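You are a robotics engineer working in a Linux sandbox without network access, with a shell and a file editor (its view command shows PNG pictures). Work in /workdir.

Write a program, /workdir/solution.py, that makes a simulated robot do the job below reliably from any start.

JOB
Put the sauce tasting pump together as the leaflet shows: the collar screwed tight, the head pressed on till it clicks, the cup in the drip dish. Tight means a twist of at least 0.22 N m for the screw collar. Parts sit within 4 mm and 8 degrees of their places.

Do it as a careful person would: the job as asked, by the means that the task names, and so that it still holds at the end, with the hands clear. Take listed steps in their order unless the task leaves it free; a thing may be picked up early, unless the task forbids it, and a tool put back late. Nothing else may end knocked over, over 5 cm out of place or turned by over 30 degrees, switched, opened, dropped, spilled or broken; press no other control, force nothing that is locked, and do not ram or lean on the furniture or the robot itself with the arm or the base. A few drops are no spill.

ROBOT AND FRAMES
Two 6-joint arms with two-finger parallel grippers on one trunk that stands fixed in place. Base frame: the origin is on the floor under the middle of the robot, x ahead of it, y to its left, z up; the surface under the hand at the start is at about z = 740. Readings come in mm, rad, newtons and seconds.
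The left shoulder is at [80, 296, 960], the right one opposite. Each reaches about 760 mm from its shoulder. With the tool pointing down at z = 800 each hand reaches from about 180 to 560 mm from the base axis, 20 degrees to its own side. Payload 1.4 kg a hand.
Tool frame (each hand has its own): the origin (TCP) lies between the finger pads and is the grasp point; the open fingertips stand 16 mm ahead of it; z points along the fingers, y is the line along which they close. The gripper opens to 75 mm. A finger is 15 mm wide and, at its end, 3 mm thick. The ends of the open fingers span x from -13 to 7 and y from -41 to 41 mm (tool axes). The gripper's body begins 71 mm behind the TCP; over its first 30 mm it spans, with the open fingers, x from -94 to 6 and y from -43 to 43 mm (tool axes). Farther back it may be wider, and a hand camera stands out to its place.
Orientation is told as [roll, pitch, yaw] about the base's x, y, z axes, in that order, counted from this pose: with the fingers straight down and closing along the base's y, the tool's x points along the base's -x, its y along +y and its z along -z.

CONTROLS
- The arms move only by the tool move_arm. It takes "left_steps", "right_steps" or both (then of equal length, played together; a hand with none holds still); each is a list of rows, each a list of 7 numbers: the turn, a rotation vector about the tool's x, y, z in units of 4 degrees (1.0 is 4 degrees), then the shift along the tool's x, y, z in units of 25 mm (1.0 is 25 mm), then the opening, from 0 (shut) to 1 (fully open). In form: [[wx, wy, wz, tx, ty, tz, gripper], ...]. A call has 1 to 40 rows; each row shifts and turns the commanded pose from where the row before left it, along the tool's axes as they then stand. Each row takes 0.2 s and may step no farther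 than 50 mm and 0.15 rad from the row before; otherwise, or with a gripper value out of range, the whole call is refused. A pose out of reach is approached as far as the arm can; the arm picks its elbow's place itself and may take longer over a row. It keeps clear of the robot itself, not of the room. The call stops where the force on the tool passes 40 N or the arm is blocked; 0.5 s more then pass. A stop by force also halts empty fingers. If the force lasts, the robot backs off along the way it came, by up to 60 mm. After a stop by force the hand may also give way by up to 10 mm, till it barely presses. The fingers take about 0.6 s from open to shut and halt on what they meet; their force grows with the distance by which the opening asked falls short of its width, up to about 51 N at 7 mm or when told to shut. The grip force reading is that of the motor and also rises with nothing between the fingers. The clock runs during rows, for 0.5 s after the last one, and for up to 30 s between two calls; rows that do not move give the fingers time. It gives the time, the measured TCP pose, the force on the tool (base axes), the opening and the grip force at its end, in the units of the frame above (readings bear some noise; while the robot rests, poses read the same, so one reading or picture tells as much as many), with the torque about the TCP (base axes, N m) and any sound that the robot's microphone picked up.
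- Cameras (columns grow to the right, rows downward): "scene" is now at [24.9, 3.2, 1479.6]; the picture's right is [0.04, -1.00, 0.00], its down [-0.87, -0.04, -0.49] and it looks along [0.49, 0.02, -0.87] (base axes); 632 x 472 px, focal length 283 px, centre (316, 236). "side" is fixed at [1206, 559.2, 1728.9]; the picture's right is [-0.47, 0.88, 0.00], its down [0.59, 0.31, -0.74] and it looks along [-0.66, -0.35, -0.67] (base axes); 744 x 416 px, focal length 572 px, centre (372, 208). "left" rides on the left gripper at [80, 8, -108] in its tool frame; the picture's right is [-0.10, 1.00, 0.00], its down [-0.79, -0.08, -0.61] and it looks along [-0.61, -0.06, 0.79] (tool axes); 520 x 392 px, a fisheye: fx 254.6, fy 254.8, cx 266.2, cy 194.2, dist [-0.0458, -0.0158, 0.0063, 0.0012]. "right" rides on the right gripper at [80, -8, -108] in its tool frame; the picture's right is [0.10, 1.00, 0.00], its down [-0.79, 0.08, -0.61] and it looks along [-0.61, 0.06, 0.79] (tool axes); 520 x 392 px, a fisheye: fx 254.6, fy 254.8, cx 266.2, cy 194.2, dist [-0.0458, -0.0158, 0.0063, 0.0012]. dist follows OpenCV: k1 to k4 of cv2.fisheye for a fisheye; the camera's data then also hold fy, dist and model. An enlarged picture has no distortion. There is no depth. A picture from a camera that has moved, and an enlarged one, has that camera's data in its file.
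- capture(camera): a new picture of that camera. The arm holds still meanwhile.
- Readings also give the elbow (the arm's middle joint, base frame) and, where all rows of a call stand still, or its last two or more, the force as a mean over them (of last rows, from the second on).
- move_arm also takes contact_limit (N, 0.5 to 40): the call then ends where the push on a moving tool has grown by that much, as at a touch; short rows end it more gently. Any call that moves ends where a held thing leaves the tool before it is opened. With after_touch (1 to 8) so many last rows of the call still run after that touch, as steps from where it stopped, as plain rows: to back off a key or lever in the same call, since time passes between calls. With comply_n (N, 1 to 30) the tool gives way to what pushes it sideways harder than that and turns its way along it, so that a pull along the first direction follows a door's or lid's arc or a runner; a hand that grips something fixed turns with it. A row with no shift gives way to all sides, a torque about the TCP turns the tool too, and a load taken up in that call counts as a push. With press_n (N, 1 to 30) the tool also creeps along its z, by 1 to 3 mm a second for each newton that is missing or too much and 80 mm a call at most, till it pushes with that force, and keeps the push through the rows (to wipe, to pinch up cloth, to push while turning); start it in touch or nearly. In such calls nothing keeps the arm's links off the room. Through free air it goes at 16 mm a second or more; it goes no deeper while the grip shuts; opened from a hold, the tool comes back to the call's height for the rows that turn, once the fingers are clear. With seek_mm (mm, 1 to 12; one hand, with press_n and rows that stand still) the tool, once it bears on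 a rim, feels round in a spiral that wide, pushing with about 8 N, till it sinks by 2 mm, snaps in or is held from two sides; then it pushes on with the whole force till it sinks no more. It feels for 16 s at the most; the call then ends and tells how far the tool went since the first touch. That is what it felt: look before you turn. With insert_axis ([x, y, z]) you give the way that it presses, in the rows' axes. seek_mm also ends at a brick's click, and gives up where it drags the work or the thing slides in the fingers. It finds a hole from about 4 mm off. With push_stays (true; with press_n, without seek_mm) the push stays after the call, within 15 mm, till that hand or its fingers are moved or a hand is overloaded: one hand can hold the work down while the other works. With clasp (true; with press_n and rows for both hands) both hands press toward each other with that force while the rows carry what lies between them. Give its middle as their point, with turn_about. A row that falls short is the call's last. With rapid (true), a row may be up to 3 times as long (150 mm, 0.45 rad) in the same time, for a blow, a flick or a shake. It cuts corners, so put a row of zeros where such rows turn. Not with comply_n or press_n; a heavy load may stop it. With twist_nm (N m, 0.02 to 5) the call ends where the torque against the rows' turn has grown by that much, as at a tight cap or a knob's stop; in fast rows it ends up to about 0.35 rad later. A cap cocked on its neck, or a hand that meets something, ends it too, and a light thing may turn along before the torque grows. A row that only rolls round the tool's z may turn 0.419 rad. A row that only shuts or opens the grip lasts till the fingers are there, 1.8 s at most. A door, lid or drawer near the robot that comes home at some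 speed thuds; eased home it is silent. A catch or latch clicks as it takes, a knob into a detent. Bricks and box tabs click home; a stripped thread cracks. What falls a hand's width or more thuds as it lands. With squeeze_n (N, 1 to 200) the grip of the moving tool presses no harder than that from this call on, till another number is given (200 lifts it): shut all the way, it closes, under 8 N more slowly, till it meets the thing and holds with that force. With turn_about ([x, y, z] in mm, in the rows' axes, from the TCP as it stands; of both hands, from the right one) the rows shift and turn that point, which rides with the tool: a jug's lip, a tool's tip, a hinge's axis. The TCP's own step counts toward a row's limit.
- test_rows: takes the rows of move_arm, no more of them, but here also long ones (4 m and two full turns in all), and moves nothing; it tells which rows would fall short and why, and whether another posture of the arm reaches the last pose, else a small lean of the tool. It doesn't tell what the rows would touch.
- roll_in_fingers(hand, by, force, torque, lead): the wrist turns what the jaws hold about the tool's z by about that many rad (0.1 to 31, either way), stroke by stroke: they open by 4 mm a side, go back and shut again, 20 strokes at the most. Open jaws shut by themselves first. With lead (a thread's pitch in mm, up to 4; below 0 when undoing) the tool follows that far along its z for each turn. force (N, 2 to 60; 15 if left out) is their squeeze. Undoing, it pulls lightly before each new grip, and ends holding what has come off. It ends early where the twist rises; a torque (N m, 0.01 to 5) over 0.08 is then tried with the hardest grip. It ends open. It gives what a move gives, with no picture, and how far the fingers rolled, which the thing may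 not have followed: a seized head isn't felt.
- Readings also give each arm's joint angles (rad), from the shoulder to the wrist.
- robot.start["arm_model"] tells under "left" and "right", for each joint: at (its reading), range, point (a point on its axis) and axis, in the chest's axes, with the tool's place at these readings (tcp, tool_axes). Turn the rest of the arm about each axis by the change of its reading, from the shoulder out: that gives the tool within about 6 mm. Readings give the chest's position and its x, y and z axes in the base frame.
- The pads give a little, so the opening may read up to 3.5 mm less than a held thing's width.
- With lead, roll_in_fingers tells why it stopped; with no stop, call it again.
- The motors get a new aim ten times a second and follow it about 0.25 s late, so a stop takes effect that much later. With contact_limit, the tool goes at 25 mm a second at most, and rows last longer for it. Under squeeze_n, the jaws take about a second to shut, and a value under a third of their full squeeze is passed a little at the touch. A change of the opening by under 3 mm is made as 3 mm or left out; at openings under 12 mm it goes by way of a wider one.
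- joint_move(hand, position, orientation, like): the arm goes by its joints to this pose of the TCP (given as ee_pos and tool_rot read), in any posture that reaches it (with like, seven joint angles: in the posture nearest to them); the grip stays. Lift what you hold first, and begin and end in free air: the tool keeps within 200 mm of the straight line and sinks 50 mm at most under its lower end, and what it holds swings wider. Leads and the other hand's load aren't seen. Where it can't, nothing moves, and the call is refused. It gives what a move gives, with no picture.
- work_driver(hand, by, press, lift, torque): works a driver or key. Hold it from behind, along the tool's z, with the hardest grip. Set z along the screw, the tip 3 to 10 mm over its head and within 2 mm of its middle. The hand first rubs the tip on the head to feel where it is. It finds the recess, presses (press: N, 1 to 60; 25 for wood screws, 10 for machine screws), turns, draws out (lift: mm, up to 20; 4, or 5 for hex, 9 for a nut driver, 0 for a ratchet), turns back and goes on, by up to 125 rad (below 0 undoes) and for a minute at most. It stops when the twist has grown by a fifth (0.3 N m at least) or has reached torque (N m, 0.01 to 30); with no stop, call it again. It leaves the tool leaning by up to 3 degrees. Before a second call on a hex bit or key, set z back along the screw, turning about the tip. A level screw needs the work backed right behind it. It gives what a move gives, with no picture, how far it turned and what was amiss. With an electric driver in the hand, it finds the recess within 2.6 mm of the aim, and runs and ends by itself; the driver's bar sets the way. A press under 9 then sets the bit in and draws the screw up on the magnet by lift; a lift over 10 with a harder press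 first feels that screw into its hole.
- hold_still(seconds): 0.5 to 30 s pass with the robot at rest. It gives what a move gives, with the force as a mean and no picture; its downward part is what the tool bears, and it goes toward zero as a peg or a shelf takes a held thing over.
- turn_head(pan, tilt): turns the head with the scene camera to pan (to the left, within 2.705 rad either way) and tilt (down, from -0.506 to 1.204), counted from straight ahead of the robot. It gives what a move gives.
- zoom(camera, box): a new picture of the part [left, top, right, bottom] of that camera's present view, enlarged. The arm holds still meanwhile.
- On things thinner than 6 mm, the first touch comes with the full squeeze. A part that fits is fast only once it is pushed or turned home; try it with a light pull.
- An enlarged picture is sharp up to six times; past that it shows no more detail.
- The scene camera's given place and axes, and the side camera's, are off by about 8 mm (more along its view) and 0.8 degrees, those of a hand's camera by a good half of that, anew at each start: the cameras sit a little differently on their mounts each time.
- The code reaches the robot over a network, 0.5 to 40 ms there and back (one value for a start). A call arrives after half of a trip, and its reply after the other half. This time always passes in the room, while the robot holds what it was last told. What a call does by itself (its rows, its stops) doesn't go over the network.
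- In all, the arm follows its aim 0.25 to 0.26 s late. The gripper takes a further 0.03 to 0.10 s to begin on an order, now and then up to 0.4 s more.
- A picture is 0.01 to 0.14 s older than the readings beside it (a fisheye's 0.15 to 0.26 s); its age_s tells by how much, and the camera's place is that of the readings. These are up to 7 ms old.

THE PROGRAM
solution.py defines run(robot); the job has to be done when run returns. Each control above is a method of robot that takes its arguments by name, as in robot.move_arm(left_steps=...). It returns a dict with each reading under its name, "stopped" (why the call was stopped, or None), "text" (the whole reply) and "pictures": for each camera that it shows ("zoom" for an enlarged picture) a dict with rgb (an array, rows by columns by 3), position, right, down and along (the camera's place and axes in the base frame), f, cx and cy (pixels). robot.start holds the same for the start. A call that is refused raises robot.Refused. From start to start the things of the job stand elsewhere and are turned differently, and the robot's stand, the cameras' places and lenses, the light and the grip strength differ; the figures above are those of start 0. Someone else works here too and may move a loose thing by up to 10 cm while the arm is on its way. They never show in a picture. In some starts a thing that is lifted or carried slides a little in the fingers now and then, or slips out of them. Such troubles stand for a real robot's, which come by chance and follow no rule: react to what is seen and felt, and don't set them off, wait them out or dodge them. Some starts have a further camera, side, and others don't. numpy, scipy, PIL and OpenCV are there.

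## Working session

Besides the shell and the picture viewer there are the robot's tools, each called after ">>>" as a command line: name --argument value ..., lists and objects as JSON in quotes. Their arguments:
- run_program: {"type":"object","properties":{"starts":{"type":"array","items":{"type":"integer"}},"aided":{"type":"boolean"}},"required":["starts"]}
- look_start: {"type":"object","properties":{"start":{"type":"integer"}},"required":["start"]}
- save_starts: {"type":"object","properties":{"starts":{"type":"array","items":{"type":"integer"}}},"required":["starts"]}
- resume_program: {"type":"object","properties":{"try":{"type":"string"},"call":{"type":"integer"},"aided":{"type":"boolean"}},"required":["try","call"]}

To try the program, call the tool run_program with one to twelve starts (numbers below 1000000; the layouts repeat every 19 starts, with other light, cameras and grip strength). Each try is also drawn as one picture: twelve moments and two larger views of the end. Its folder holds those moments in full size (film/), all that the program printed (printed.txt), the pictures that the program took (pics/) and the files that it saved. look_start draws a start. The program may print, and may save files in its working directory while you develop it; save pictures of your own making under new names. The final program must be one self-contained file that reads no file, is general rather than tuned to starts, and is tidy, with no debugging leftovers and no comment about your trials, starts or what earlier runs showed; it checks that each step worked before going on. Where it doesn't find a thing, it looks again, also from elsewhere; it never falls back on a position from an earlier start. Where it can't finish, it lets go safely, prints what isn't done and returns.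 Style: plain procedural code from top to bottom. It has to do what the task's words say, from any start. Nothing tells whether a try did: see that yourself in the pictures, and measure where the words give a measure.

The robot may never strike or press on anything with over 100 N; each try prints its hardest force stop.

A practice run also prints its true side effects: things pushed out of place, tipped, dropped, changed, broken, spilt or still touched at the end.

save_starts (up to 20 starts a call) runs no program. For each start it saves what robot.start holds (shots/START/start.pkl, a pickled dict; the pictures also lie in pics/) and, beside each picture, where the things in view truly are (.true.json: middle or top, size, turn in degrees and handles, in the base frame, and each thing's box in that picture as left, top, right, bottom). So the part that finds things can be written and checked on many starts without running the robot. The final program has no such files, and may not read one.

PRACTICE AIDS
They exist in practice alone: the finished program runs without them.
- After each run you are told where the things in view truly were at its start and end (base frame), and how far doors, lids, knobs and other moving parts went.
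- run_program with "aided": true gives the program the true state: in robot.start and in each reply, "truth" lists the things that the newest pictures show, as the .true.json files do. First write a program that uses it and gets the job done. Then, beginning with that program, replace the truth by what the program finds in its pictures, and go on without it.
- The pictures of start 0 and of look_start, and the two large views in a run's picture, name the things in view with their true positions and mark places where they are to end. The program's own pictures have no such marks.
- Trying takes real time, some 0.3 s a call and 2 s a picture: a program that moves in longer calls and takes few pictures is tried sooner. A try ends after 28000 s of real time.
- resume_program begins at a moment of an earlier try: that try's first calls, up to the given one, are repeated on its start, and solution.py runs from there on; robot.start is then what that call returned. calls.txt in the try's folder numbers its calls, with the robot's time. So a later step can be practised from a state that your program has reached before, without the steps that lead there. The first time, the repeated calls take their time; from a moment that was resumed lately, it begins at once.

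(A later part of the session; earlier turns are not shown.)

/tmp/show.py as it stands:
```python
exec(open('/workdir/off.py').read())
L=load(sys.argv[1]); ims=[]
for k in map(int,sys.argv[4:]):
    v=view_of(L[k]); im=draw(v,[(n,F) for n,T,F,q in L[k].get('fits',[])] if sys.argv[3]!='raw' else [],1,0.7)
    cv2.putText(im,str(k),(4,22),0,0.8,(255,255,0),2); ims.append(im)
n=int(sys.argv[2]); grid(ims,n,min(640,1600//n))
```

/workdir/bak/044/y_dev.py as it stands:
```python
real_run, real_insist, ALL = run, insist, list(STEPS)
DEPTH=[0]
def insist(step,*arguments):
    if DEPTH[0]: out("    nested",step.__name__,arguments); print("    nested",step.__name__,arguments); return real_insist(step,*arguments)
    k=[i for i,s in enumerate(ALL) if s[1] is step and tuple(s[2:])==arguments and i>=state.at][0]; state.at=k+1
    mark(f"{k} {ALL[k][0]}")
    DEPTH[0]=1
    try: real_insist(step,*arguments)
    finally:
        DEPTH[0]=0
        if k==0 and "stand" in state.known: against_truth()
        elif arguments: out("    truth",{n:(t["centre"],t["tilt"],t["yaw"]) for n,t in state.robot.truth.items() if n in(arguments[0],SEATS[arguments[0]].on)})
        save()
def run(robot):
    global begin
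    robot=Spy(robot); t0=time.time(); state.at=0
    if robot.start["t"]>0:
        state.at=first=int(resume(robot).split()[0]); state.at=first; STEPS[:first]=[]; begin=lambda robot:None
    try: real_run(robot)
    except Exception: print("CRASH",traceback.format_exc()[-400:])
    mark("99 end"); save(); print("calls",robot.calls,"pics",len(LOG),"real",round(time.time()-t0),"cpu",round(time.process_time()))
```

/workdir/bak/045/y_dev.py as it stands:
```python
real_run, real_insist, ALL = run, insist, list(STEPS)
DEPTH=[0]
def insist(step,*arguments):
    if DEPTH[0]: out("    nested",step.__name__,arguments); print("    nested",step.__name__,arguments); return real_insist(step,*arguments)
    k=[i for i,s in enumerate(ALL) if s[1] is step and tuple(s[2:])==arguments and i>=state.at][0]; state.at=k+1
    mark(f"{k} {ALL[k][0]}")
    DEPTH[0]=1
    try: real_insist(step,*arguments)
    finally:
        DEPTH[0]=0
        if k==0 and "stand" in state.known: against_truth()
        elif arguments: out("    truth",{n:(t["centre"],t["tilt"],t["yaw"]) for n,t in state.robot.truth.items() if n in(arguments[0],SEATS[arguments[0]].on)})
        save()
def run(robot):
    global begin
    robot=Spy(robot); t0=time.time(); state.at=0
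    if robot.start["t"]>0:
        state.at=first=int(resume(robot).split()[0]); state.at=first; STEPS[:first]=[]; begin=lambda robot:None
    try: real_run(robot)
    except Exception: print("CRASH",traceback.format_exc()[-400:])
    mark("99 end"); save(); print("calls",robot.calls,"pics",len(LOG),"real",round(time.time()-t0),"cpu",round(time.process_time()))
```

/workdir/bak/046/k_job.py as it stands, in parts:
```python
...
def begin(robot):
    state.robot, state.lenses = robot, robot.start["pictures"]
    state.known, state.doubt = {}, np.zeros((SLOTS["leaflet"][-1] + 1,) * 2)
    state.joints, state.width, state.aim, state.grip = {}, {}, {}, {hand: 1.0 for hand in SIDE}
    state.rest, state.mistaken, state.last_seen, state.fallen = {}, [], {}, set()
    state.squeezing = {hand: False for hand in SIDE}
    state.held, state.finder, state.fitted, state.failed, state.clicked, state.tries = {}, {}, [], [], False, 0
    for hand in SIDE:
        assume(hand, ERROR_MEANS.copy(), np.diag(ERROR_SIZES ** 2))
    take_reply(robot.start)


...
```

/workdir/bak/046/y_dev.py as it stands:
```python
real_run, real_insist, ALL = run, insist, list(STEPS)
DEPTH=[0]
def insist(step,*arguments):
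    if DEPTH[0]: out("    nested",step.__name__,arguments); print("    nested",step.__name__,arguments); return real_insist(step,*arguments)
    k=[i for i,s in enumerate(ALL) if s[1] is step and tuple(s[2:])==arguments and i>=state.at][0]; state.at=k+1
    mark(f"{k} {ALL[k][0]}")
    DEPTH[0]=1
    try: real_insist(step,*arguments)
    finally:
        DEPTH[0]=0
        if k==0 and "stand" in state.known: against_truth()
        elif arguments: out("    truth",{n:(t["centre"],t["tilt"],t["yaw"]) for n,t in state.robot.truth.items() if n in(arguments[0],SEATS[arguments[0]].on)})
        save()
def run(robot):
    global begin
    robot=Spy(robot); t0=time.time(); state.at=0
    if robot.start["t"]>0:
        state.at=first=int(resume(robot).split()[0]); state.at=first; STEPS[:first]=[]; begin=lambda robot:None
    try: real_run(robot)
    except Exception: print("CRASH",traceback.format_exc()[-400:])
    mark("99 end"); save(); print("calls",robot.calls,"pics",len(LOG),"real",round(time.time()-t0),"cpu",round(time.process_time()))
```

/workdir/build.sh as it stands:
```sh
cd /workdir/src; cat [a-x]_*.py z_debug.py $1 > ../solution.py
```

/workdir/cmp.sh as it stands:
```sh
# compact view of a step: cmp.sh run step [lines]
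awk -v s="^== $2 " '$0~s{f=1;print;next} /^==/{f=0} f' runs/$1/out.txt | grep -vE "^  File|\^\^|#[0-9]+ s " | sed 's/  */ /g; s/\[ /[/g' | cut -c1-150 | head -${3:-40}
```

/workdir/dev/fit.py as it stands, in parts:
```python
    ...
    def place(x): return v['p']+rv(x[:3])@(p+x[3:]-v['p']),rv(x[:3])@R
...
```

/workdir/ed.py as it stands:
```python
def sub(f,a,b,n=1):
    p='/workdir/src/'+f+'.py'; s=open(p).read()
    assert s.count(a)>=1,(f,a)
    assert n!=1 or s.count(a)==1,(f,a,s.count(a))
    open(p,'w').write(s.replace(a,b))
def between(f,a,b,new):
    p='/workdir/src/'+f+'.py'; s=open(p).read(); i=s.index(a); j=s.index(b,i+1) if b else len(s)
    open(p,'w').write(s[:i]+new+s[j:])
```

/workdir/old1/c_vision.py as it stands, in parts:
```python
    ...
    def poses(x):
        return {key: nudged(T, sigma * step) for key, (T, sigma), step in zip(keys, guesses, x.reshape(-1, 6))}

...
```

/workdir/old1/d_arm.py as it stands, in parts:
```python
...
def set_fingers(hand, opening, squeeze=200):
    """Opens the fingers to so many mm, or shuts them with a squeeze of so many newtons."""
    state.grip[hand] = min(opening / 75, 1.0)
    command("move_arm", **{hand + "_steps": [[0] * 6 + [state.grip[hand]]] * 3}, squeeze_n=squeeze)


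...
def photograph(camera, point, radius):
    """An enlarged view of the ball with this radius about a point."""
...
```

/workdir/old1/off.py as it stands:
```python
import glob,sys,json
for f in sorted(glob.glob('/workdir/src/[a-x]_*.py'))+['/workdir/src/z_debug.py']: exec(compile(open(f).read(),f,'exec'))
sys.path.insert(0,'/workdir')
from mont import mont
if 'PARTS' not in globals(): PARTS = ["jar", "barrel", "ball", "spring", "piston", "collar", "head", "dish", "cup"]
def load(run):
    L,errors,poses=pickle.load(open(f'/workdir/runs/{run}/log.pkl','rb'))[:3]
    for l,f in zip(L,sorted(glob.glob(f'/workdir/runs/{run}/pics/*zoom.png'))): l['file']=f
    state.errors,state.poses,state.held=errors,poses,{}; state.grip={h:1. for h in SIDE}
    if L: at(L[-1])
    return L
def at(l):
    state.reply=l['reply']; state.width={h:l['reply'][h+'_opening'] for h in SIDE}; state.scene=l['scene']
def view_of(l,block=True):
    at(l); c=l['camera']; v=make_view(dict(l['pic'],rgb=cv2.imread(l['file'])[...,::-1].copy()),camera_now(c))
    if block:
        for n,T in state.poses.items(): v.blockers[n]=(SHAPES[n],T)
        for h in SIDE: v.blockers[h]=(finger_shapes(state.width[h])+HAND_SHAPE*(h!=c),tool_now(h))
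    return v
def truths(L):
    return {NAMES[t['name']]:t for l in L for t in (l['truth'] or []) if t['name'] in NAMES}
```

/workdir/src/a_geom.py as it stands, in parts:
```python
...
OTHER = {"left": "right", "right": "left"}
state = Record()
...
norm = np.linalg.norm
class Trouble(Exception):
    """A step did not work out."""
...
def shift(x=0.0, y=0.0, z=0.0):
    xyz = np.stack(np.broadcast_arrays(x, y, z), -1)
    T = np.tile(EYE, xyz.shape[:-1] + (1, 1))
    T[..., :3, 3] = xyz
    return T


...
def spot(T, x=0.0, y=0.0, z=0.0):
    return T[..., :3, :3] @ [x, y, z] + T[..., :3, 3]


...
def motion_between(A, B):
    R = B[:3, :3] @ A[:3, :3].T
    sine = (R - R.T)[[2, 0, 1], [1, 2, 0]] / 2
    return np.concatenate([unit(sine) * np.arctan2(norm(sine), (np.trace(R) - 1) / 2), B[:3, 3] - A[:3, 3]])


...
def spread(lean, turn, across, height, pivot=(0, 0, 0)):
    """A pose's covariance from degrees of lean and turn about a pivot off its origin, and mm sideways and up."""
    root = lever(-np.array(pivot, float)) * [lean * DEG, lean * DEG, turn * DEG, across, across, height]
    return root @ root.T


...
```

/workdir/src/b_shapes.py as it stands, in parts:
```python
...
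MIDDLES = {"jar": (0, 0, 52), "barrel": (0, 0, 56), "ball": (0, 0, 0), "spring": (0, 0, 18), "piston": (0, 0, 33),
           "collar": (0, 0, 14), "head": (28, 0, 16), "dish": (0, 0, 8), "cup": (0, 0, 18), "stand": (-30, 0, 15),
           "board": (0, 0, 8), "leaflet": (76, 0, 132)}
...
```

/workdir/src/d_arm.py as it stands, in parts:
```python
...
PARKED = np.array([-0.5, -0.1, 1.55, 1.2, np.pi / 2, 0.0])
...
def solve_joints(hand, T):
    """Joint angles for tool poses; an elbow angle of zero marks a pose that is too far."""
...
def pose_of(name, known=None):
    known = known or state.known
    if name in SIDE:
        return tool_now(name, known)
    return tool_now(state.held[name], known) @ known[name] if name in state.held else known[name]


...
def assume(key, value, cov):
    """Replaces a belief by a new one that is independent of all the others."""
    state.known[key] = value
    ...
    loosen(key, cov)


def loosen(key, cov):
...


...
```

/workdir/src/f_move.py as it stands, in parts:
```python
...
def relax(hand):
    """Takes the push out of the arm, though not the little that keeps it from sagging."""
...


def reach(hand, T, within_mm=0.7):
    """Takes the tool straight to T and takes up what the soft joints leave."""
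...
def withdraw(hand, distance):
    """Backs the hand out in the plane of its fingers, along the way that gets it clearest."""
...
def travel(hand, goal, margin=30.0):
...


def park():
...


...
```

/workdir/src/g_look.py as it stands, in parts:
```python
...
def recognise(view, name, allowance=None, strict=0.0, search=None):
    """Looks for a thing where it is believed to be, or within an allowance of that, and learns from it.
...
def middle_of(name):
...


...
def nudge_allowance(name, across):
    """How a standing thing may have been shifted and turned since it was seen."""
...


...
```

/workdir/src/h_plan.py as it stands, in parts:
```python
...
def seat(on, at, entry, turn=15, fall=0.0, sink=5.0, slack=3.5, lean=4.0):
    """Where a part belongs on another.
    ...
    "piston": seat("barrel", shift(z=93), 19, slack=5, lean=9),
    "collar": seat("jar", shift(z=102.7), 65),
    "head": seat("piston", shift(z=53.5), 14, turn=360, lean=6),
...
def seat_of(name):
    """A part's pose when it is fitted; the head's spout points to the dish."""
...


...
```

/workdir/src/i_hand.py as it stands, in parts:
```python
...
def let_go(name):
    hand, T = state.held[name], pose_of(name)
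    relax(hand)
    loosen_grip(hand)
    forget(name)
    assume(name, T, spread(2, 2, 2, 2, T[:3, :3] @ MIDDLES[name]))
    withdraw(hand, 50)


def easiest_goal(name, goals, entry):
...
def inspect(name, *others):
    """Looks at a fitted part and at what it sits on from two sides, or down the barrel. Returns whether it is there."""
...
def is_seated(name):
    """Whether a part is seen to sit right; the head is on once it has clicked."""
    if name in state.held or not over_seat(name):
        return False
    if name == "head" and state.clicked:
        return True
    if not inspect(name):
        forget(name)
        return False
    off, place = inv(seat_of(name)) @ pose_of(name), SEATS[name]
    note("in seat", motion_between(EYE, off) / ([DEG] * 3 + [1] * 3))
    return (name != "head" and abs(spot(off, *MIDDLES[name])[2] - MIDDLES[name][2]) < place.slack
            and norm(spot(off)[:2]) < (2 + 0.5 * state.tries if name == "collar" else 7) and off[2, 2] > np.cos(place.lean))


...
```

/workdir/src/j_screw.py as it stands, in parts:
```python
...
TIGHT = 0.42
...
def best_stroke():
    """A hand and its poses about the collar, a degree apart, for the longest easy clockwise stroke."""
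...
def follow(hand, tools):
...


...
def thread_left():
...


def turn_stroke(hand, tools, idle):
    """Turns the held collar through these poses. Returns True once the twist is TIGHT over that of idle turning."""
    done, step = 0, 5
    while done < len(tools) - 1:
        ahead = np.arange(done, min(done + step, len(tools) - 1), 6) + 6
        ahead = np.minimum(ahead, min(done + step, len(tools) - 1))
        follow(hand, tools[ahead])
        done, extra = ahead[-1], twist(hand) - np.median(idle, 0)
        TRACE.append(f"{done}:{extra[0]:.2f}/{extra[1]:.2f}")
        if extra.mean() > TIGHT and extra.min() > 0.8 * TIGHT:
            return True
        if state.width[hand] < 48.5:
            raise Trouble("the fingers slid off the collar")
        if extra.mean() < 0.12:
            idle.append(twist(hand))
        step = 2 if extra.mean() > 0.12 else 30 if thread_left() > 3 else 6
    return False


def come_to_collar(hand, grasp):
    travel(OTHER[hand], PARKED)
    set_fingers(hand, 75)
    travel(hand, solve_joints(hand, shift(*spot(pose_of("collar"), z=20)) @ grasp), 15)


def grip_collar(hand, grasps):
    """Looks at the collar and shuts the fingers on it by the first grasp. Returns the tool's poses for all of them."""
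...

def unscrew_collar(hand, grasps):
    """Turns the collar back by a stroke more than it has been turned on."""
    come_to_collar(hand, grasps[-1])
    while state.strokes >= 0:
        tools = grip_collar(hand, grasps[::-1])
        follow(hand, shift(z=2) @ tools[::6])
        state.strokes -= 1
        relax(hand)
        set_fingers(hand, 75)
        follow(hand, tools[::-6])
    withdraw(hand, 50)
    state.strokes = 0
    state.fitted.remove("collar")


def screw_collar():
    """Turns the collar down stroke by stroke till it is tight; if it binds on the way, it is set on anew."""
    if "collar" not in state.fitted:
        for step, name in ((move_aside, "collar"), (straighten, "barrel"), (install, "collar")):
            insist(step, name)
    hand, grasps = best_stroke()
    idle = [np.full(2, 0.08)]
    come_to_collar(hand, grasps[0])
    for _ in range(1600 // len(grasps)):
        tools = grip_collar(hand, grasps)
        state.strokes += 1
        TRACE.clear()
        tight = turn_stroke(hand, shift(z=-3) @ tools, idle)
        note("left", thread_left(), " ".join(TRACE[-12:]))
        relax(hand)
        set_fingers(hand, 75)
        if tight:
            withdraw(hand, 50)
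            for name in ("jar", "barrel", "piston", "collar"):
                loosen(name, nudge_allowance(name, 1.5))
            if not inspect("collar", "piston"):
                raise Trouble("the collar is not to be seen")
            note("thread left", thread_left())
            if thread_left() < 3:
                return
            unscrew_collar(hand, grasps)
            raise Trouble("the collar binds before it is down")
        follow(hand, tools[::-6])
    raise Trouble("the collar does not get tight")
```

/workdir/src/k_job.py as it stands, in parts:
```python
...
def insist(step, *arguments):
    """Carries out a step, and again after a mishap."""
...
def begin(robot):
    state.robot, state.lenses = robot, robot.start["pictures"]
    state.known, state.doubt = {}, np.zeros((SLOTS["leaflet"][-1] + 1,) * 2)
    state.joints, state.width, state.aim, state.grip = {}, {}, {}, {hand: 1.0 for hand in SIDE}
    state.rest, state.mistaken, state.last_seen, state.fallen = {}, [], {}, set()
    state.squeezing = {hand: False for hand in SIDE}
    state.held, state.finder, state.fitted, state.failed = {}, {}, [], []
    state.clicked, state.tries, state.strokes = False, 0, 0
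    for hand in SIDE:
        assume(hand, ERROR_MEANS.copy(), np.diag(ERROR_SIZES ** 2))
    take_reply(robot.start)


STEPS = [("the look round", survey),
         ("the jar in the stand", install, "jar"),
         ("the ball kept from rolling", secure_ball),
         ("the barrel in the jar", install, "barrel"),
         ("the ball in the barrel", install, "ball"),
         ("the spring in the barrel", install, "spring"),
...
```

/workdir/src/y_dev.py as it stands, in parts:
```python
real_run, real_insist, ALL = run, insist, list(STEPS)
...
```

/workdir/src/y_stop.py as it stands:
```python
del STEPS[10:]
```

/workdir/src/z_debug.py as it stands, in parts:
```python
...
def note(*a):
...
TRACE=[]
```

View /workdir/runs/059_start192/film.png

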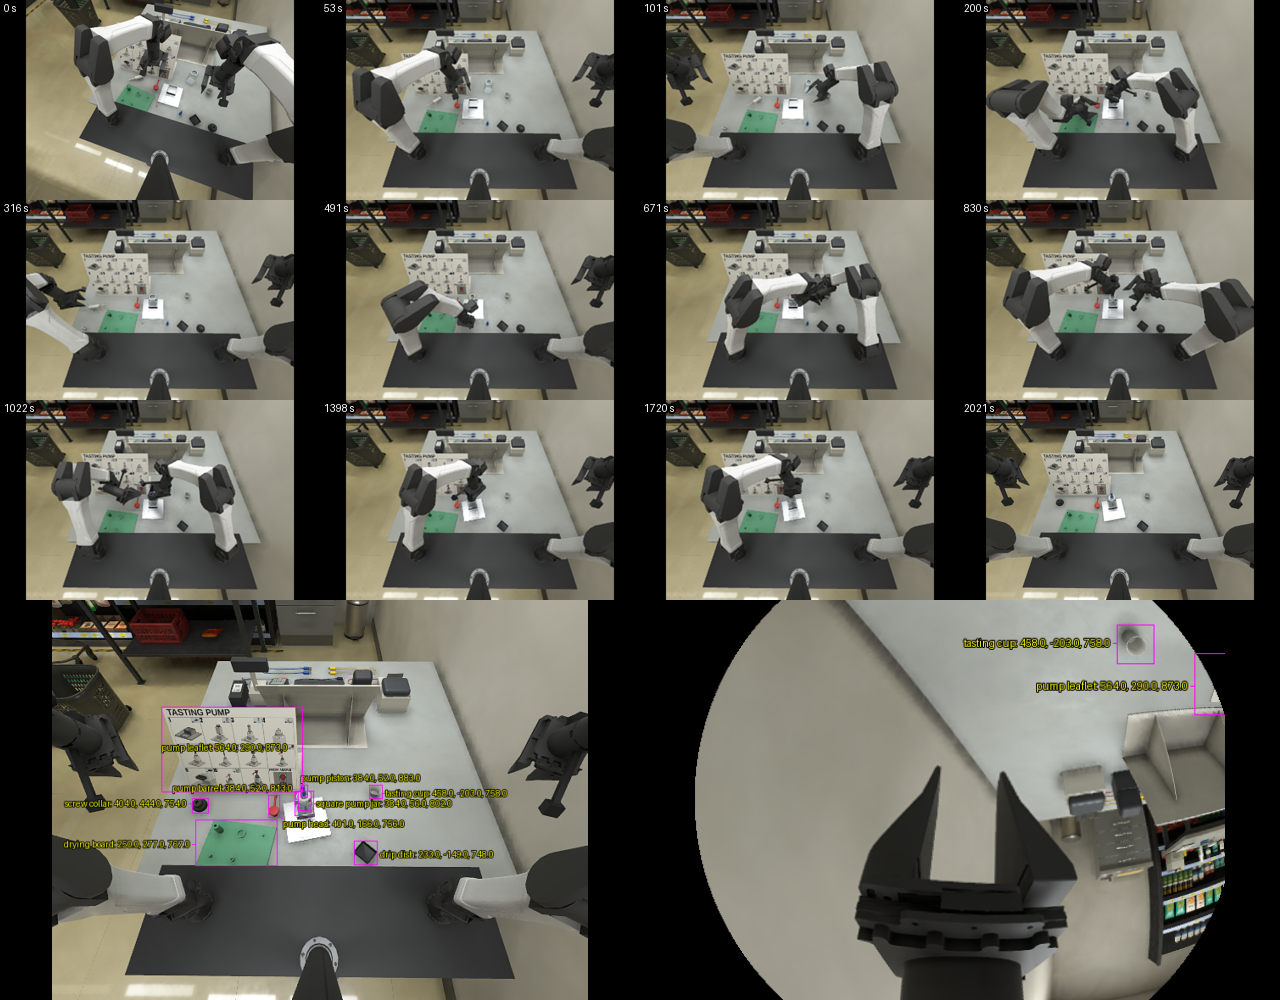

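```bash
cd /workdir; python - <<'E'
from ed import *
between('j_screw','def unscrew_collar(','    hand, grasps = best_stroke()\n    idle','''def follow_stand():
    """Sees whether the twist has shifted the stand, and if so takes what is fitted to have gone with it."""
    park()
    before = pose_of("stand")
    recognise(photograph("scene", middle_of("stand"), 160), "stand", spread(0, 6, 5, 0))
    if norm(motion_between(before, pose_of("stand")) * [80, 80, 80, 1, 1, 1]) > 4:
        for name in state.fitted:
            assume(name, seat_of(name), spread(1, 2, 1.5, 0.5))


def unscrew_collar():
    """Turns the collar back by a stroke more than it has been turned on."""
    hand, grasps = best_stroke()
    come_to_collar(hand, grasps[-1])
    while state.strokes >= 0:
        tools = grip_collar(hand, grasps[::-1])
        state.strokes -= 1
        follow(hand, shift(z=-2) @ tools[::6])
        relax(hand)
        set_fingers(hand, 75)
        follow(hand, tools[::-6])
    withdraw(hand, 50)
    follow_stand()


def screw_collar():
    """Turns the collar down stroke by stroke till it is tight; if it has bound on the way, it is set on anew."""
    if "collar" not in state.fitted:
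        insist(unscrew_collar)
        for step, name in ((move_aside, "collar"), (straighten, "barrel"), (install, "collar")):
            insist(step, name)
        state.strokes = 0
''')
sub('j_screw','''            withdraw(hand, 50)
            for name in ("jar", "barrel", "piston", "collar"):''','''            withdraw(hand, 50)
            follow_stand()
            for name in ("jar", "barrel", "piston", "collar"):''')
sub('j_screw','''            unscrew_collar(hand, grasps)
''','''            state.fitted.remove("collar")
''')
E
grep -n "def assume" -A22 src/d_arm.py; cat src/c_vision.py | sed -n '/^def sight/,/^def [a-z]*(/p'
```

```text
116:def assume(key, value, cov):
117-    """Replaces a belief by a new one that is independent of all the others."""
118-    state.known[key] = value
119-    state.doubt[SLOTS[key]] = state.doubt[:, SLOTS[key]] = 0
120-    loosen(key, cov)
121-
122-
123-def loosen(key, cov):
124-    state.doubt[np.ix_(SLOTS[key], SLOTS[key])] += cov
125-
126-
127-def forget(name):
128-    if name in state.known:
129-        state.last_seen[name] = [np.r_[middle_of(name)[:2], TABLE + 20]]
130-    state.known.pop(name, None)
131-    state.held.pop(name, None)
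132-
133-
134-def shake_play(hand, travelled):
135-    """What was learnt about the play of a joint fades as that joint moves."""
136-    kept, slots = np.exp(-np.abs(travelled) / 0.03), SLOTS[hand][PLAY]
137-    state.known[hand][PLAY] *= kept
138-    state.doubt[slots] *= kept[:, None]
def sight(view, name, T, cov):
    """The best fit of a thing that is expected at T with this covariance."""
    points, tangents, _ = visible_edges(view, name, T)
    if len(points) < 12:
        return unseen(T)
    points, tangents = points[::len(points) // 120 + 1], tangents[::len(points) // 120 + 1]
    gradients = pixel_gradient(view, T, carry(T, points))
    mean = gradients.mean(0)
    unslid = cov - cov @ mean.T @ np.linalg.solve(mean @ cov @ mean.T + 0.01 * np.eye(2), mean @ cov)
    blur = np.sqrt(np.einsum("nij,jk,nik->n", gradients, unslid, gradients).mean())
    motions = rng.multivariate_normal(np.zeros(6), unslid, int(np.clip(5 * blur - 8, 0, 60)), check_valid="ignore")
    against = clutter(view, name, T)
    starts = [slide_onto_edges(view, nudged(T, motion), points, tangents, cov, against) for motion in [np.zeros(6), *motions]]
    starts.sort(key=lambda start: -start[1])
    fits = [settle_on_edges(view, name, start, T, cov) for start, _ in starts[:2 + len(starts) // 15]]
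    for fit in fits:
        fit.quality -= sample(against, project(view, spot(fit.T))[None, None]).item()
    return max(fits, key=lambda fit: fit.quality - 0.003 * surprise(T, cov, fit.T))
```

```bash
cd /workdir; python - <<'E'
from ed import *
sub('j_screw','''            assume(name, seat_of(name), spread(1, 2, 1.5, 0.5))''','''            assume(name, shift(z=pose_of(name)[2, 3] - seat_of(name)[2, 3]) @ seat_of(name), spread(1, 2, 1.5, 0.5))''')
E
sh build.sh "y_stop.py y_dev.py"
```

```text
(no output)
```

>>> resume_program --try "056_start192" --call 1086

```text
start 192: the program ran to its end; ended at 1406 s after 165 calls; force stops 1, the hardest at 43 N; side effects: none; picture: runs/060_start192/film.png
truly, at the start (base frame, mm): square pump jar middle [520.0, -61.0, 792.0], turned -114.0 degrees; pump barrel middle [410.0, 337.0, 753.0], turned -166.0 degrees; valve ball middle [249.0, 118.0, 746.0], turned -176.0 degrees; pump spring middle [209.0, 487.0, 758.0], turned -11.0 degrees; pump piston middle [244.0, -49.0, 773.0], turned 104.0 degrees; drip dish middle [233.0, -149.0, 748.0], turned 48.0 degrees; tasting cup middle [458.0, -203.0, 758.0], turned 176.0 degrees; screw collar middle [218.0, -265.0, 754.0], turned 87.0 degrees; pump head middle [401.0, 166.0, 756.0], turned 92.0 degrees; pump stand middle [358.0, 50.0, 760.0], turned -90.0 degrees; drying board middle [250.0, 277.0, 767.0], turned -98.0 degrees; pump leaflet middle [564.0, 290.0, 873.0], turned -90.0 degrees
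truly, at the end (base frame, mm): square pump jar middle [403.0, 202.0, 768.0], turned -133.0 degrees; pump barrel middle [398.0, 215.0, 772.0], turned -3.0 degrees; pump piston middle [408.0, 293.0, 765.0], turned 63.0 degrees; drip dish middle [233.0, -149.0, 748.0], turned 48.0 degrees; tasting cup middle [458.0, -203.0, 758.0], turned 176.0 degrees; screw collar middle [406.0, 266.0, 768.0], turned 178.0 degrees; pump head middle [370.0, 140.0, 756.0], turned 66.0 degrees; pump leaflet middle [566.0, 289.0, 873.0], turned -90.0 degrees; drying board middle [247.0, 280.0, 767.0], turned -97.0 degrees
    1113 TROUBLE the collar binds before it is down
    nested unscrew_collar ()
    1135 TROUBLE the left arm was stopped: stopped in row 23 (left hand): the held thing left the tool; the commanded pose is now the measured one
    1152 TROUBLE the left arm was stopped: stopped in row 19 (left hand): the held thing left the tool; the commanded pose is now the measured one
    nested move_aside ('collar',)
    1196 TROUBLE the left arm was stopped: stopped in row 10 (left hand): the force on the tool passed its limit at 43 N (the readings are from after the stop); the commanded pose is now the measured one
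    1208 TROUBLE the left hand met something
    1221 TROUBLE the left hand met something
    1233 TROUBLE the left hand met something
Not done: the collar screwed tight (the left hand met something)
Not begun: nothing
calls 1251 pics 21 real 312 cpu 104
```

```bash
cd /workdir; sh cmp.sh 060_start192 9 200 | cut -c1-190 | grep -vE "#[0-9]+ . (collar|piston|head)" | head -90; grep " s stand" runs/060_start192/out.txt
```

```text
== 9 the collar screwed tight at call 1086 t 1071
 #0 l jar q0.40 sh0.53 s6 d[0.3 0.2 -0.3][3.1 -2.8 0. ]
 left 10.14 5:-0.01/-0.00 35:-0.04/-0.03 65:0.46/0.39
 #2 l jar q0.36 sh0.46 s2 d[-0.1 0.1 -0.2][-1.6 -3.6 -0.2]
 #3 r jar q0.21 sh0.48 s1 d[0. -0.1 0.1][2.6 0.9 1.3]
 thread left 10.36
 TROUBLE the collar binds before it is down
 nested unscrew_collar ()
 #4 l jar q0.26 sh0.51 s2 d[-0.1 0.3 -0.9][-0.7 -3.8 -0.3]
 !! 1135 move_arm stopped in row 23 (left hand): the held thing left the tool; the commanded pose is now the measured one []
 TROUBLE the left arm was stopped: stopped in row 23 (left hand): the held thing left the tool; the commanded pose is now the measured one
 #5 l jar q0.17 sh0.53 s2 d[0.1 0. 1.5][-2.8 2.3 -0.4]
 !! 1152 move_arm stopped in row 19 (left hand): the held thing left the tool; the commanded pose is now the measured one []
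 TROUBLE the left arm was stopped: stopped in row 19 (left hand): the held thing left the tool; the commanded pose is now the measured one
 nested move_aside ('collar',)
 #7 l stand q0.11 sh0.82 s0 d[0. 0.1 0. ][-0.6 0. -0.1]
 take: missing 0.26 lag [3.2 -0.09 -0.91]
 width 50.9 force 29.0
 grasp off [0.08 0.05 -0.14 0.8 0.1 0.48]
 goal cost 0.22
 slide 0.49 0.49 [0.24 -1.5 0.12 0.07 -0.12 -0.48]
 goal cost 0.28
 !! 1196 move_arm stopped in row 10 (left hand): the force on the tool passed its limit at 43 N (the readings are from after the stop); the commanded 
 TROUBLE the left arm was stopped: stopped in row 10 (left hand): the force on the tool passed its limit at 43 N (the readings are from after the stop
 slide 0.29 0.26 [0.13 -35.05 0.35 -6.22 0.05 -6.91]
 goal cost 0.28
 slide 0.26 0.22 [-0.04 -1.52 0.08 7.47 0.07 0.06]
 goal cost 0.28
 TROUBLE the left hand met something
 slide 0.23 0.15 [-1.01 34.99 2.12 5.58 -0.6 -1.4 ]
 goal cost 0.28
 slide 0.25 0.16 [-1.62 33.11 2.28 5.97 -0.57 -1.7 ]
 goal cost 0.28
 TROUBLE the left hand met something
 slide 0.23 0.15 [1.47 34.42 -1.98 8.03 0.4 -4.06]
 goal cost 0.28
 slide 0.24 0.18 [-1.85 32.82 2.78 5.78 -0.47 -1.53]
 goal cost 0.28
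 TROUBLE the left hand met something
 slide 0.27 0.16 [1.59 -33.95 2.55 -8.26 -0.24 2.21]
 FAILED Traceback (most recent call last):
 return step(*arguments)
 put_aside(name)
 return set_down(name, np.vstack([turned_copies(name, place) for place in free_places(name, [rest])[:300]]))
 reach(hand, shift(z=15) @ goal @ inv(state.known[name]))
 raise Trouble(f"the {hand} hand met something")
<run_path>.Trouble: the left hand met something

During handling of the above exception, another exception occurred:

Traceback (most recent call last):
<run_path>.GivenUp: the left hand met something

 goal cost 0.28
 slide 0.22 0.15 [-1.35 32.66 2.25 5.81 -0.51 -1.56]
 goal cost 0.28
      #1 s stand q0.90 sh0.86 s2 d[ 0.1  0.1 -2.4][ 0.1  0.6 -1.6]
      #6 s stand q0.25 sh0.82 s5 d[-0.   0.  13.2][ 0.8 -9.3 -0. ]
```

```bash
cd /workdir; python /tmp/show.py 060_start192 4 raw 0 1 2 3 4 5 6 7 8 10 11 12; cp m.png m2.png; python /tmp/show.py 059_start192 4 raw 0 1 2 3 4 5 6 7 8 10 11 12 13 14 15 19
```

```text
(no output)
```

View /workdir/m2.png

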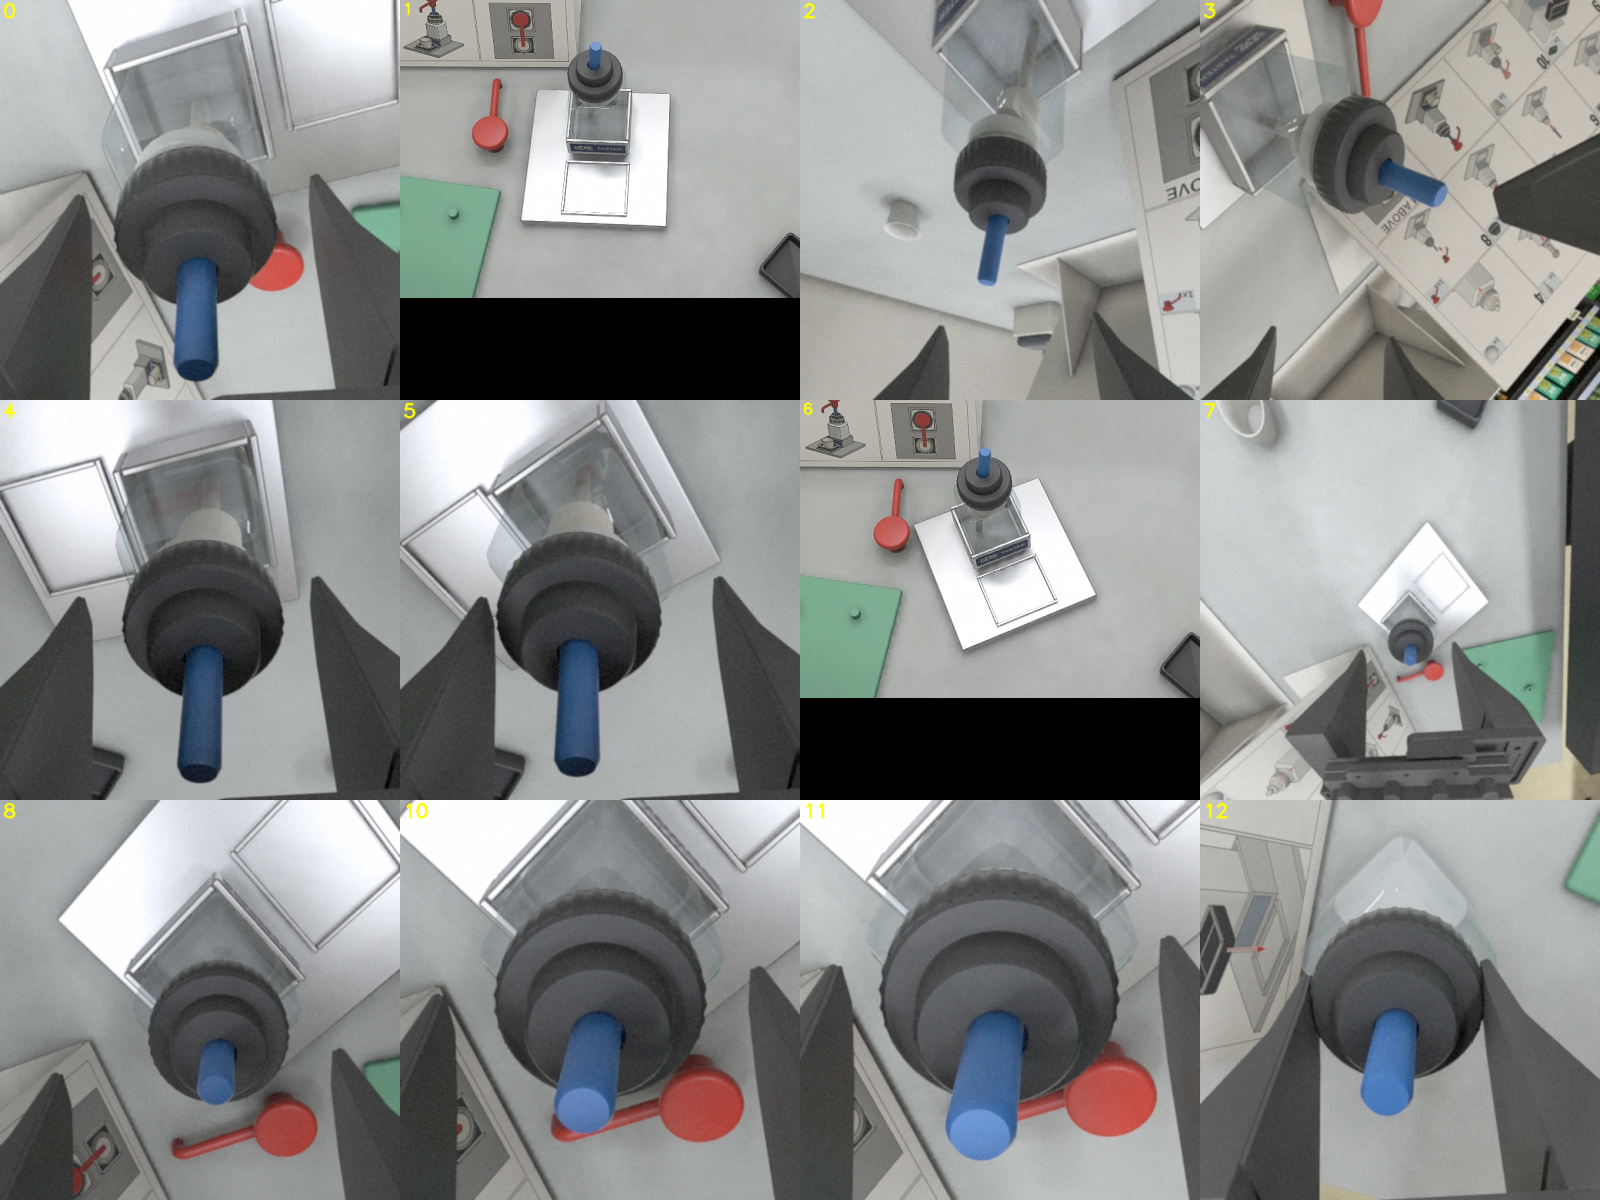

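```bash
cd /workdir; python - <<'E'
from ed import *
between('j_screw','def come_to_collar(',None,'''def follow_stand():
    """Sees whether the twist has shifted the stand, and if so takes what is fitted to have gone with it."""
    park()
    before = pose_of("stand")
    recognise(photograph("scene", middle_of("stand"), 160), "stand", spread(0, 4, 3, 0))
    if norm(motion_between(before, pose_of("stand")) * [80, 80, 80, 1, 1, 1]) > 4:
        for name in state.fitted:
            assume(name, shift(z=pose_of(name)[2, 3] - seat_of(name)[2, 3]) @ seat_of(name), spread(1, 2, 1.5, 0.5))


def screw_collar():
    """Turns the collar down stroke by stroke till it is tight."""
    hand, grasps = best_stroke()
    idle = [np.full(2, 0.08)]
    travel(OTHER[hand], PARKED)
    set_fingers(hand, 75)
    travel(hand, solve_joints(hand, shift(*spot(pose_of("collar"), z=20)) @ grasps[0]), 15)
    for _ in range(1600 // len(grasps)):
        reach(hand, shift(*spot(pose_of("collar"))) @ grasps[0], 1.5)
        view = photograph(hand, spot(pose_of("collar")), 60)
        recognise(view, "jar", spread(0.2, 1, 0.5, 0.05))
        if not (recognise(view, "collar", spread(0.3, 0.1, 0.7, 1.2)) or recognise(view, "collar", spread(3, 0.1, 3, 3))):
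            raise Trouble("the collar is not on the jar")
        tools = shift(*spot(pose_of("collar"))) @ grasps
        reach(hand, tools[0])
        set_fingers(hand, 0, 40)
        TRACE.clear()
        tight = turn_stroke(hand, shift(z=-3) @ tools, idle)
        note("left", thread_left(), " ".join(TRACE[-12:]))
        relax(hand)
        set_fingers(hand, 75)
        if tight:
            withdraw(hand, 50)
            follow_stand()
            for name in ("jar", "barrel", "piston", "collar"):
                loosen(name, nudge_allowance(name, 1.5))
            if not inspect("collar", "piston") or thread_left() > 3:
                raise Trouble("the collar binds before it is down")
            note("thread left", thread_left())
            return
        follow(hand, tools[::-6])
    raise Trouble("the collar does not get tight")
''')
sub('j_screw','''    """Turns the held collar through these poses. Returns True once the twist is TIGHT over that of idle turning."""
    done, step = 0, 5''','''    """Turns the held collar through these poses. Returns True once the twist is TIGHT over that of idle turning.

    A twist that stays not far short of that counts too: the stand has then begun to slide round.
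    """
    done, step, strained = 0, 5, 0''')
sub('j_screw','''        if extra.mean() > TIGHT and extra.min() > 0.8 * TIGHT:''','''        strained = strained + 1 if extra.mean() > 0.75 * TIGHT else 0
        if strained > 4 or (extra.mean() > TIGHT and extra.min() > 0.8 * TIGHT):''')
sub('k_job','''state.held, state.finder, state.fitted, state.failed = {}, {}, [], []
    state.clicked, state.tries, state.strokes = False, 0, 0''','''state.held, state.finder, state.fitted, state.failed, state.clicked, state.tries = {}, {}, [], [], False, 0''')
sub('h_plan','"collar": seat("jar", shift(z=102.7), 65),','"collar": seat("jar", shift(z=102.7), 65, lean=1.8),')
sub('i_hand','''    return (name != "head" and abs(spot(off, *MIDDLES[name])[2] - MIDDLES[name][2]) < place.slack
            and norm(spot(off)[:2]) < (2 + 0.5 * state.tries if name == "collar" else 7) and off[2, 2] > np.cos(place.lean))''','''    lenience = 1 + max(state.tries - 3, 0) / 8
    return (name != "head" and abs(spot(off, *MIDDLES[name])[2] - MIDDLES[name][2]) < place.slack
            and norm(spot(off)[:2]) < (2.5 * lenience if name == "collar" else 7)
            and off[2, 2] > np.cos(place.lean * (lenience if name == "collar" else 1)))''')
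E
cat > src/y_recollar.py <<'E'
def again():
    state.fitted.remove("collar"); state.tries=1
    real_insist(install,"collar")
    screw_collar()
STEPS[9]=("the collar screwed tight",again)
del STEPS[10:]
E
sh build.sh "y_recollar.py y_dev.py"
```

```text
(no output)
```

>>> resume_program --try "056_start192" --call 1086

```text
start 192: the program ran to its end; ended at 2106 s after 860 calls; force stops 0; side effects: none; picture: runs/061_start192/film.png
truly, at the start (base frame, mm): square pump jar middle [520.0, -61.0, 792.0], turned -114.0 degrees; pump barrel middle [410.0, 337.0, 753.0], turned -166.0 degrees; valve ball middle [249.0, 118.0, 746.0], turned -176.0 degrees; pump spring middle [209.0, 487.0, 758.0], turned -11.0 degrees; pump piston middle [244.0, -49.0, 773.0], turned 104.0 degrees; drip dish middle [233.0, -149.0, 748.0], turned 48.0 degrees; tasting cup middle [458.0, -203.0, 758.0], turned 176.0 degrees; screw collar middle [218.0, -265.0, 754.0], turned 87.0 degrees; pump head middle [401.0, 166.0, 756.0], turned 92.0 degrees; pump stand middle [358.0, 50.0, 760.0], turned -90.0 degrees; drying board middle [250.0, 277.0, 767.0], turned -98.0 degrees; pump leaflet middle [564.0, 290.0, 873.0], turned -90.0 degrees
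truly, at the end (base frame, mm): square pump jar middle [440.0, 142.0, 775.0], turned 55.0 degrees; pump barrel middle [441.0, 152.0, 772.0], turned 180.0 degrees; pump piston middle [447.0, 225.0, 760.0], turned -161.0 degrees; drip dish middle [233.0, -149.0, 748.0], turned 48.0 degrees; tasting cup middle [458.0, -203.0, 758.0], turned 176.0 degrees; screw collar middle [445.0, 197.0, 766.0], turned -15.0 degrees; pump head middle [367.0, 178.0, 756.0], turned 122.0 degrees; pump leaflet middle [564.0, 290.0, 873.0], turned -90.0 degrees; drying board middle [250.0, 277.0, 767.0], turned -98.0 degrees
    1142 TROUBLE the collar cannot be lined up with the jar
    nested straighten ('barrel',)
    1535 TROUBLE the left hand met something
    1602 TROUBLE the collar cannot be lined up with the jar
    1608 TROUBLE the collar cannot be put down
    1634 TROUBLE the collar cannot be lined up with the jar
    1655 TROUBLE the collar cannot be lined up with the jar
    1661 TROUBLE the collar cannot be put down
    1687 TROUBLE the collar cannot be lined up with the jar
    1710 TROUBLE the collar cannot be lined up with the jar
    1716 TROUBLE the collar cannot be put down
    1737 TROUBLE the collar cannot be lined up with the jar
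    1755 TROUBLE the collar cannot be lined up with the jar
    1761 TROUBLE the collar cannot be put down
    1787 TROUBLE the collar cannot be lined up with the jar
    1813 TROUBLE the collar cannot be lined up with the jar
    1819 TROUBLE the collar cannot be put down
    1845 TROUBLE the collar cannot be lined up with the jar
    1871 TROUBLE the collar cannot be lined up with the jar
    1877 TROUBLE the collar cannot be put down
    1902 TROUBLE the collar cannot be lined up with the jar
    1928 TROUBLE the collar cannot be lined up with the jar
    1934 TROUBLE the collar cannot be put down
Not done: the collar screwed tight (the collar cannot be put down)
calls 1946 pics 133 real 1001 cpu 127
```

```bash
cd /workdir; sh cmp.sh 061_start192 9 400 | cut -c1-190 | grep -vE "#[0-9]+ . " | head -90
```

```text
== 9 the collar screwed tight at call 1086 t 1071
 in seat [-3.42 0.74 -104.36 -2.45 -0.81 0.18]
 plan left True 0.1 51.4 28.25
 take: missing -0.8 lag [-0.36 -0.25 -0.87]
 width 50.9 force 26.4
 grasp off [-0.14 0.25 0.12 -0.35 0.87 -2.54]
 goal cost 0.06
 goal cost 0.06
 TROUBLE the collar cannot be lined up with the jar
 slide 0.52 0.51 [0.09 -0.38 -0.1 -0.2 -0.08 0.16]
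 goal cost 2.09
 goal cost 2.06
 nested straighten ('barrel',)
 misplaced barrel [0. 0. 0. 0.08 -4.02 0. ]
 take: missing -0.58 lag [-0.97 0.26 -0.84]
 width 25.9 force 27.0
 grasp off [-0.1 0.03 -0.04 -1.28 -0.52 -3.33]
 misplaced barrel [0. 0. 0. 0.44 0.12 0. ]
 search round collar 0.91 3 [330.75 -100.16 755. ] [-0. -0.01 1. ]
 search round collar 0.92 3 [332.03 -98.2 754.76] [0.01 0.02 1. ]
 plan left True 0.3 51.4 12.52
 take: missing 0.06 lag [-0.57 1.62 -1.84]
 width 50.8 force 27.8
 grasp off [0.16 0.27 -0.07 -0.74 -0.89 -2.2 ]
 goal cost 0.07
 goal cost 0.07
 off [-0.02 -0.04 0.33 1.31 0.21 0.18]
 off [0. -0.06 -0.11 -0.16 -0.61 0.3 ]
 off [0.01 -0.18 0.13 0.01 -0.1 -0. ]
 off [1.34 1.63 -0.27 -0.29 0.07 -2.02]
 off [-1.34 -1.18 -0.06 0.11 -0.55 1.37]
 fit: lag [0.14 -0.37 -8.27]
 fit: off [0.6 0.46 0.02 0.25 -0.1 -0.56]
 in seat [0.33 -0.15 74.92 -1.7 -0.97 -0.71]
 left 9.26 5:-0.02/0.00 35:0.00/0.00 65:0.01/0.02 95:0.01/0.05 125:0.03/0.05 155:-0.11/0.03 180:-0.03/0.02
 left 8.67 5:0.00/-0.03 35:0.03/-0.01 65:-0.01/0.00 95:-0.01/0.05 125:0.00/-0.01 155:0.00/0.02 180:-0.03/0.06
 left 7.6 5:-0.01/-0.01 35:-0.04/0.04 65:0.02/0.00 95:-0.02/0.03 125:0.03/-0.01 155:0.01/0.01 180:-0.01/0.03
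 left 5.78 5:0.02/0.02 35:0.06/0.02 65:-0.03/0.05 95:0.01/-0.01 125:0.03/-0.00 155:-0.05/0.01 180:-0.06/0.02
 left 4.83 5:0.04/0.03 35:-0.02/0.04 65:0.03/-0.01 95:-0.01/0.03 125:0.02/-0.01 155:0.01/0.01 180:-0.06/0.05
 left 3.52 5:-0.08/0.09 35:0.00/0.02 65:0.02/-0.02 95:0.00/0.03 125:0.02/0.01 155:0.01/-0.01 180:-0.01/0.06
 TROUBLE the left hand met something
 in seat [-0.56 1.1 78.21 -0.53 0.59 -7.2 ]
 plan right True 0.1 51.4 67.27
 take: missing -1.14 lag [0.23 0.86 -0.88]
 width 51.1 force 26.6
 grasp off [-0.07 -0.02 0.02 -0.81 -0.12 -0.21]
 goal cost 0.06
 goal cost 0.06
 TROUBLE the collar cannot be lined up with the jar
 goal cost 6721773.77
 goal cost 14833.55
 goal cost 24148.01
 TROUBLE the collar cannot be put down
 goal cost 0.06
 goal cost 0.06
 TROUBLE the collar cannot be lined up with the jar
 goal cost 0.06
 goal cost 0.06
 TROUBLE the collar cannot be lined up with the jar
 goal cost 6200768.56
 goal cost 17027.59
 goal cost 16596.74
 TROUBLE the collar cannot be put down
 goal cost 0.06
 goal cost 0.06
 TROUBLE the collar cannot be lined up with the jar
 goal cost 0.06
 goal cost 0.06
 TROUBLE the collar cannot be lined up with the jar
 goal cost 6082662.57
 goal cost 17871.42
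 goal cost 24191.35
 TROUBLE the collar cannot be put down
 goal cost 0.06
 goal cost 0.06
 TROUBLE the collar cannot be lined up with the jar
 goal cost 0.06
 goal cost 0.06
 TROUBLE the collar cannot be lined up with the jar
 goal cost 6205506.82
 goal cost 18083.14
 goal cost 22869.01
 TROUBLE the collar cannot be put down
 goal cost 0.06
 goal cost 0.06
 TROUBLE the collar cannot be lined up with the jar
 goal cost 0.06
 goal cost 0.06
 TROUBLE the collar cannot be lined up with the jar
 goal cost 6342095.54
```

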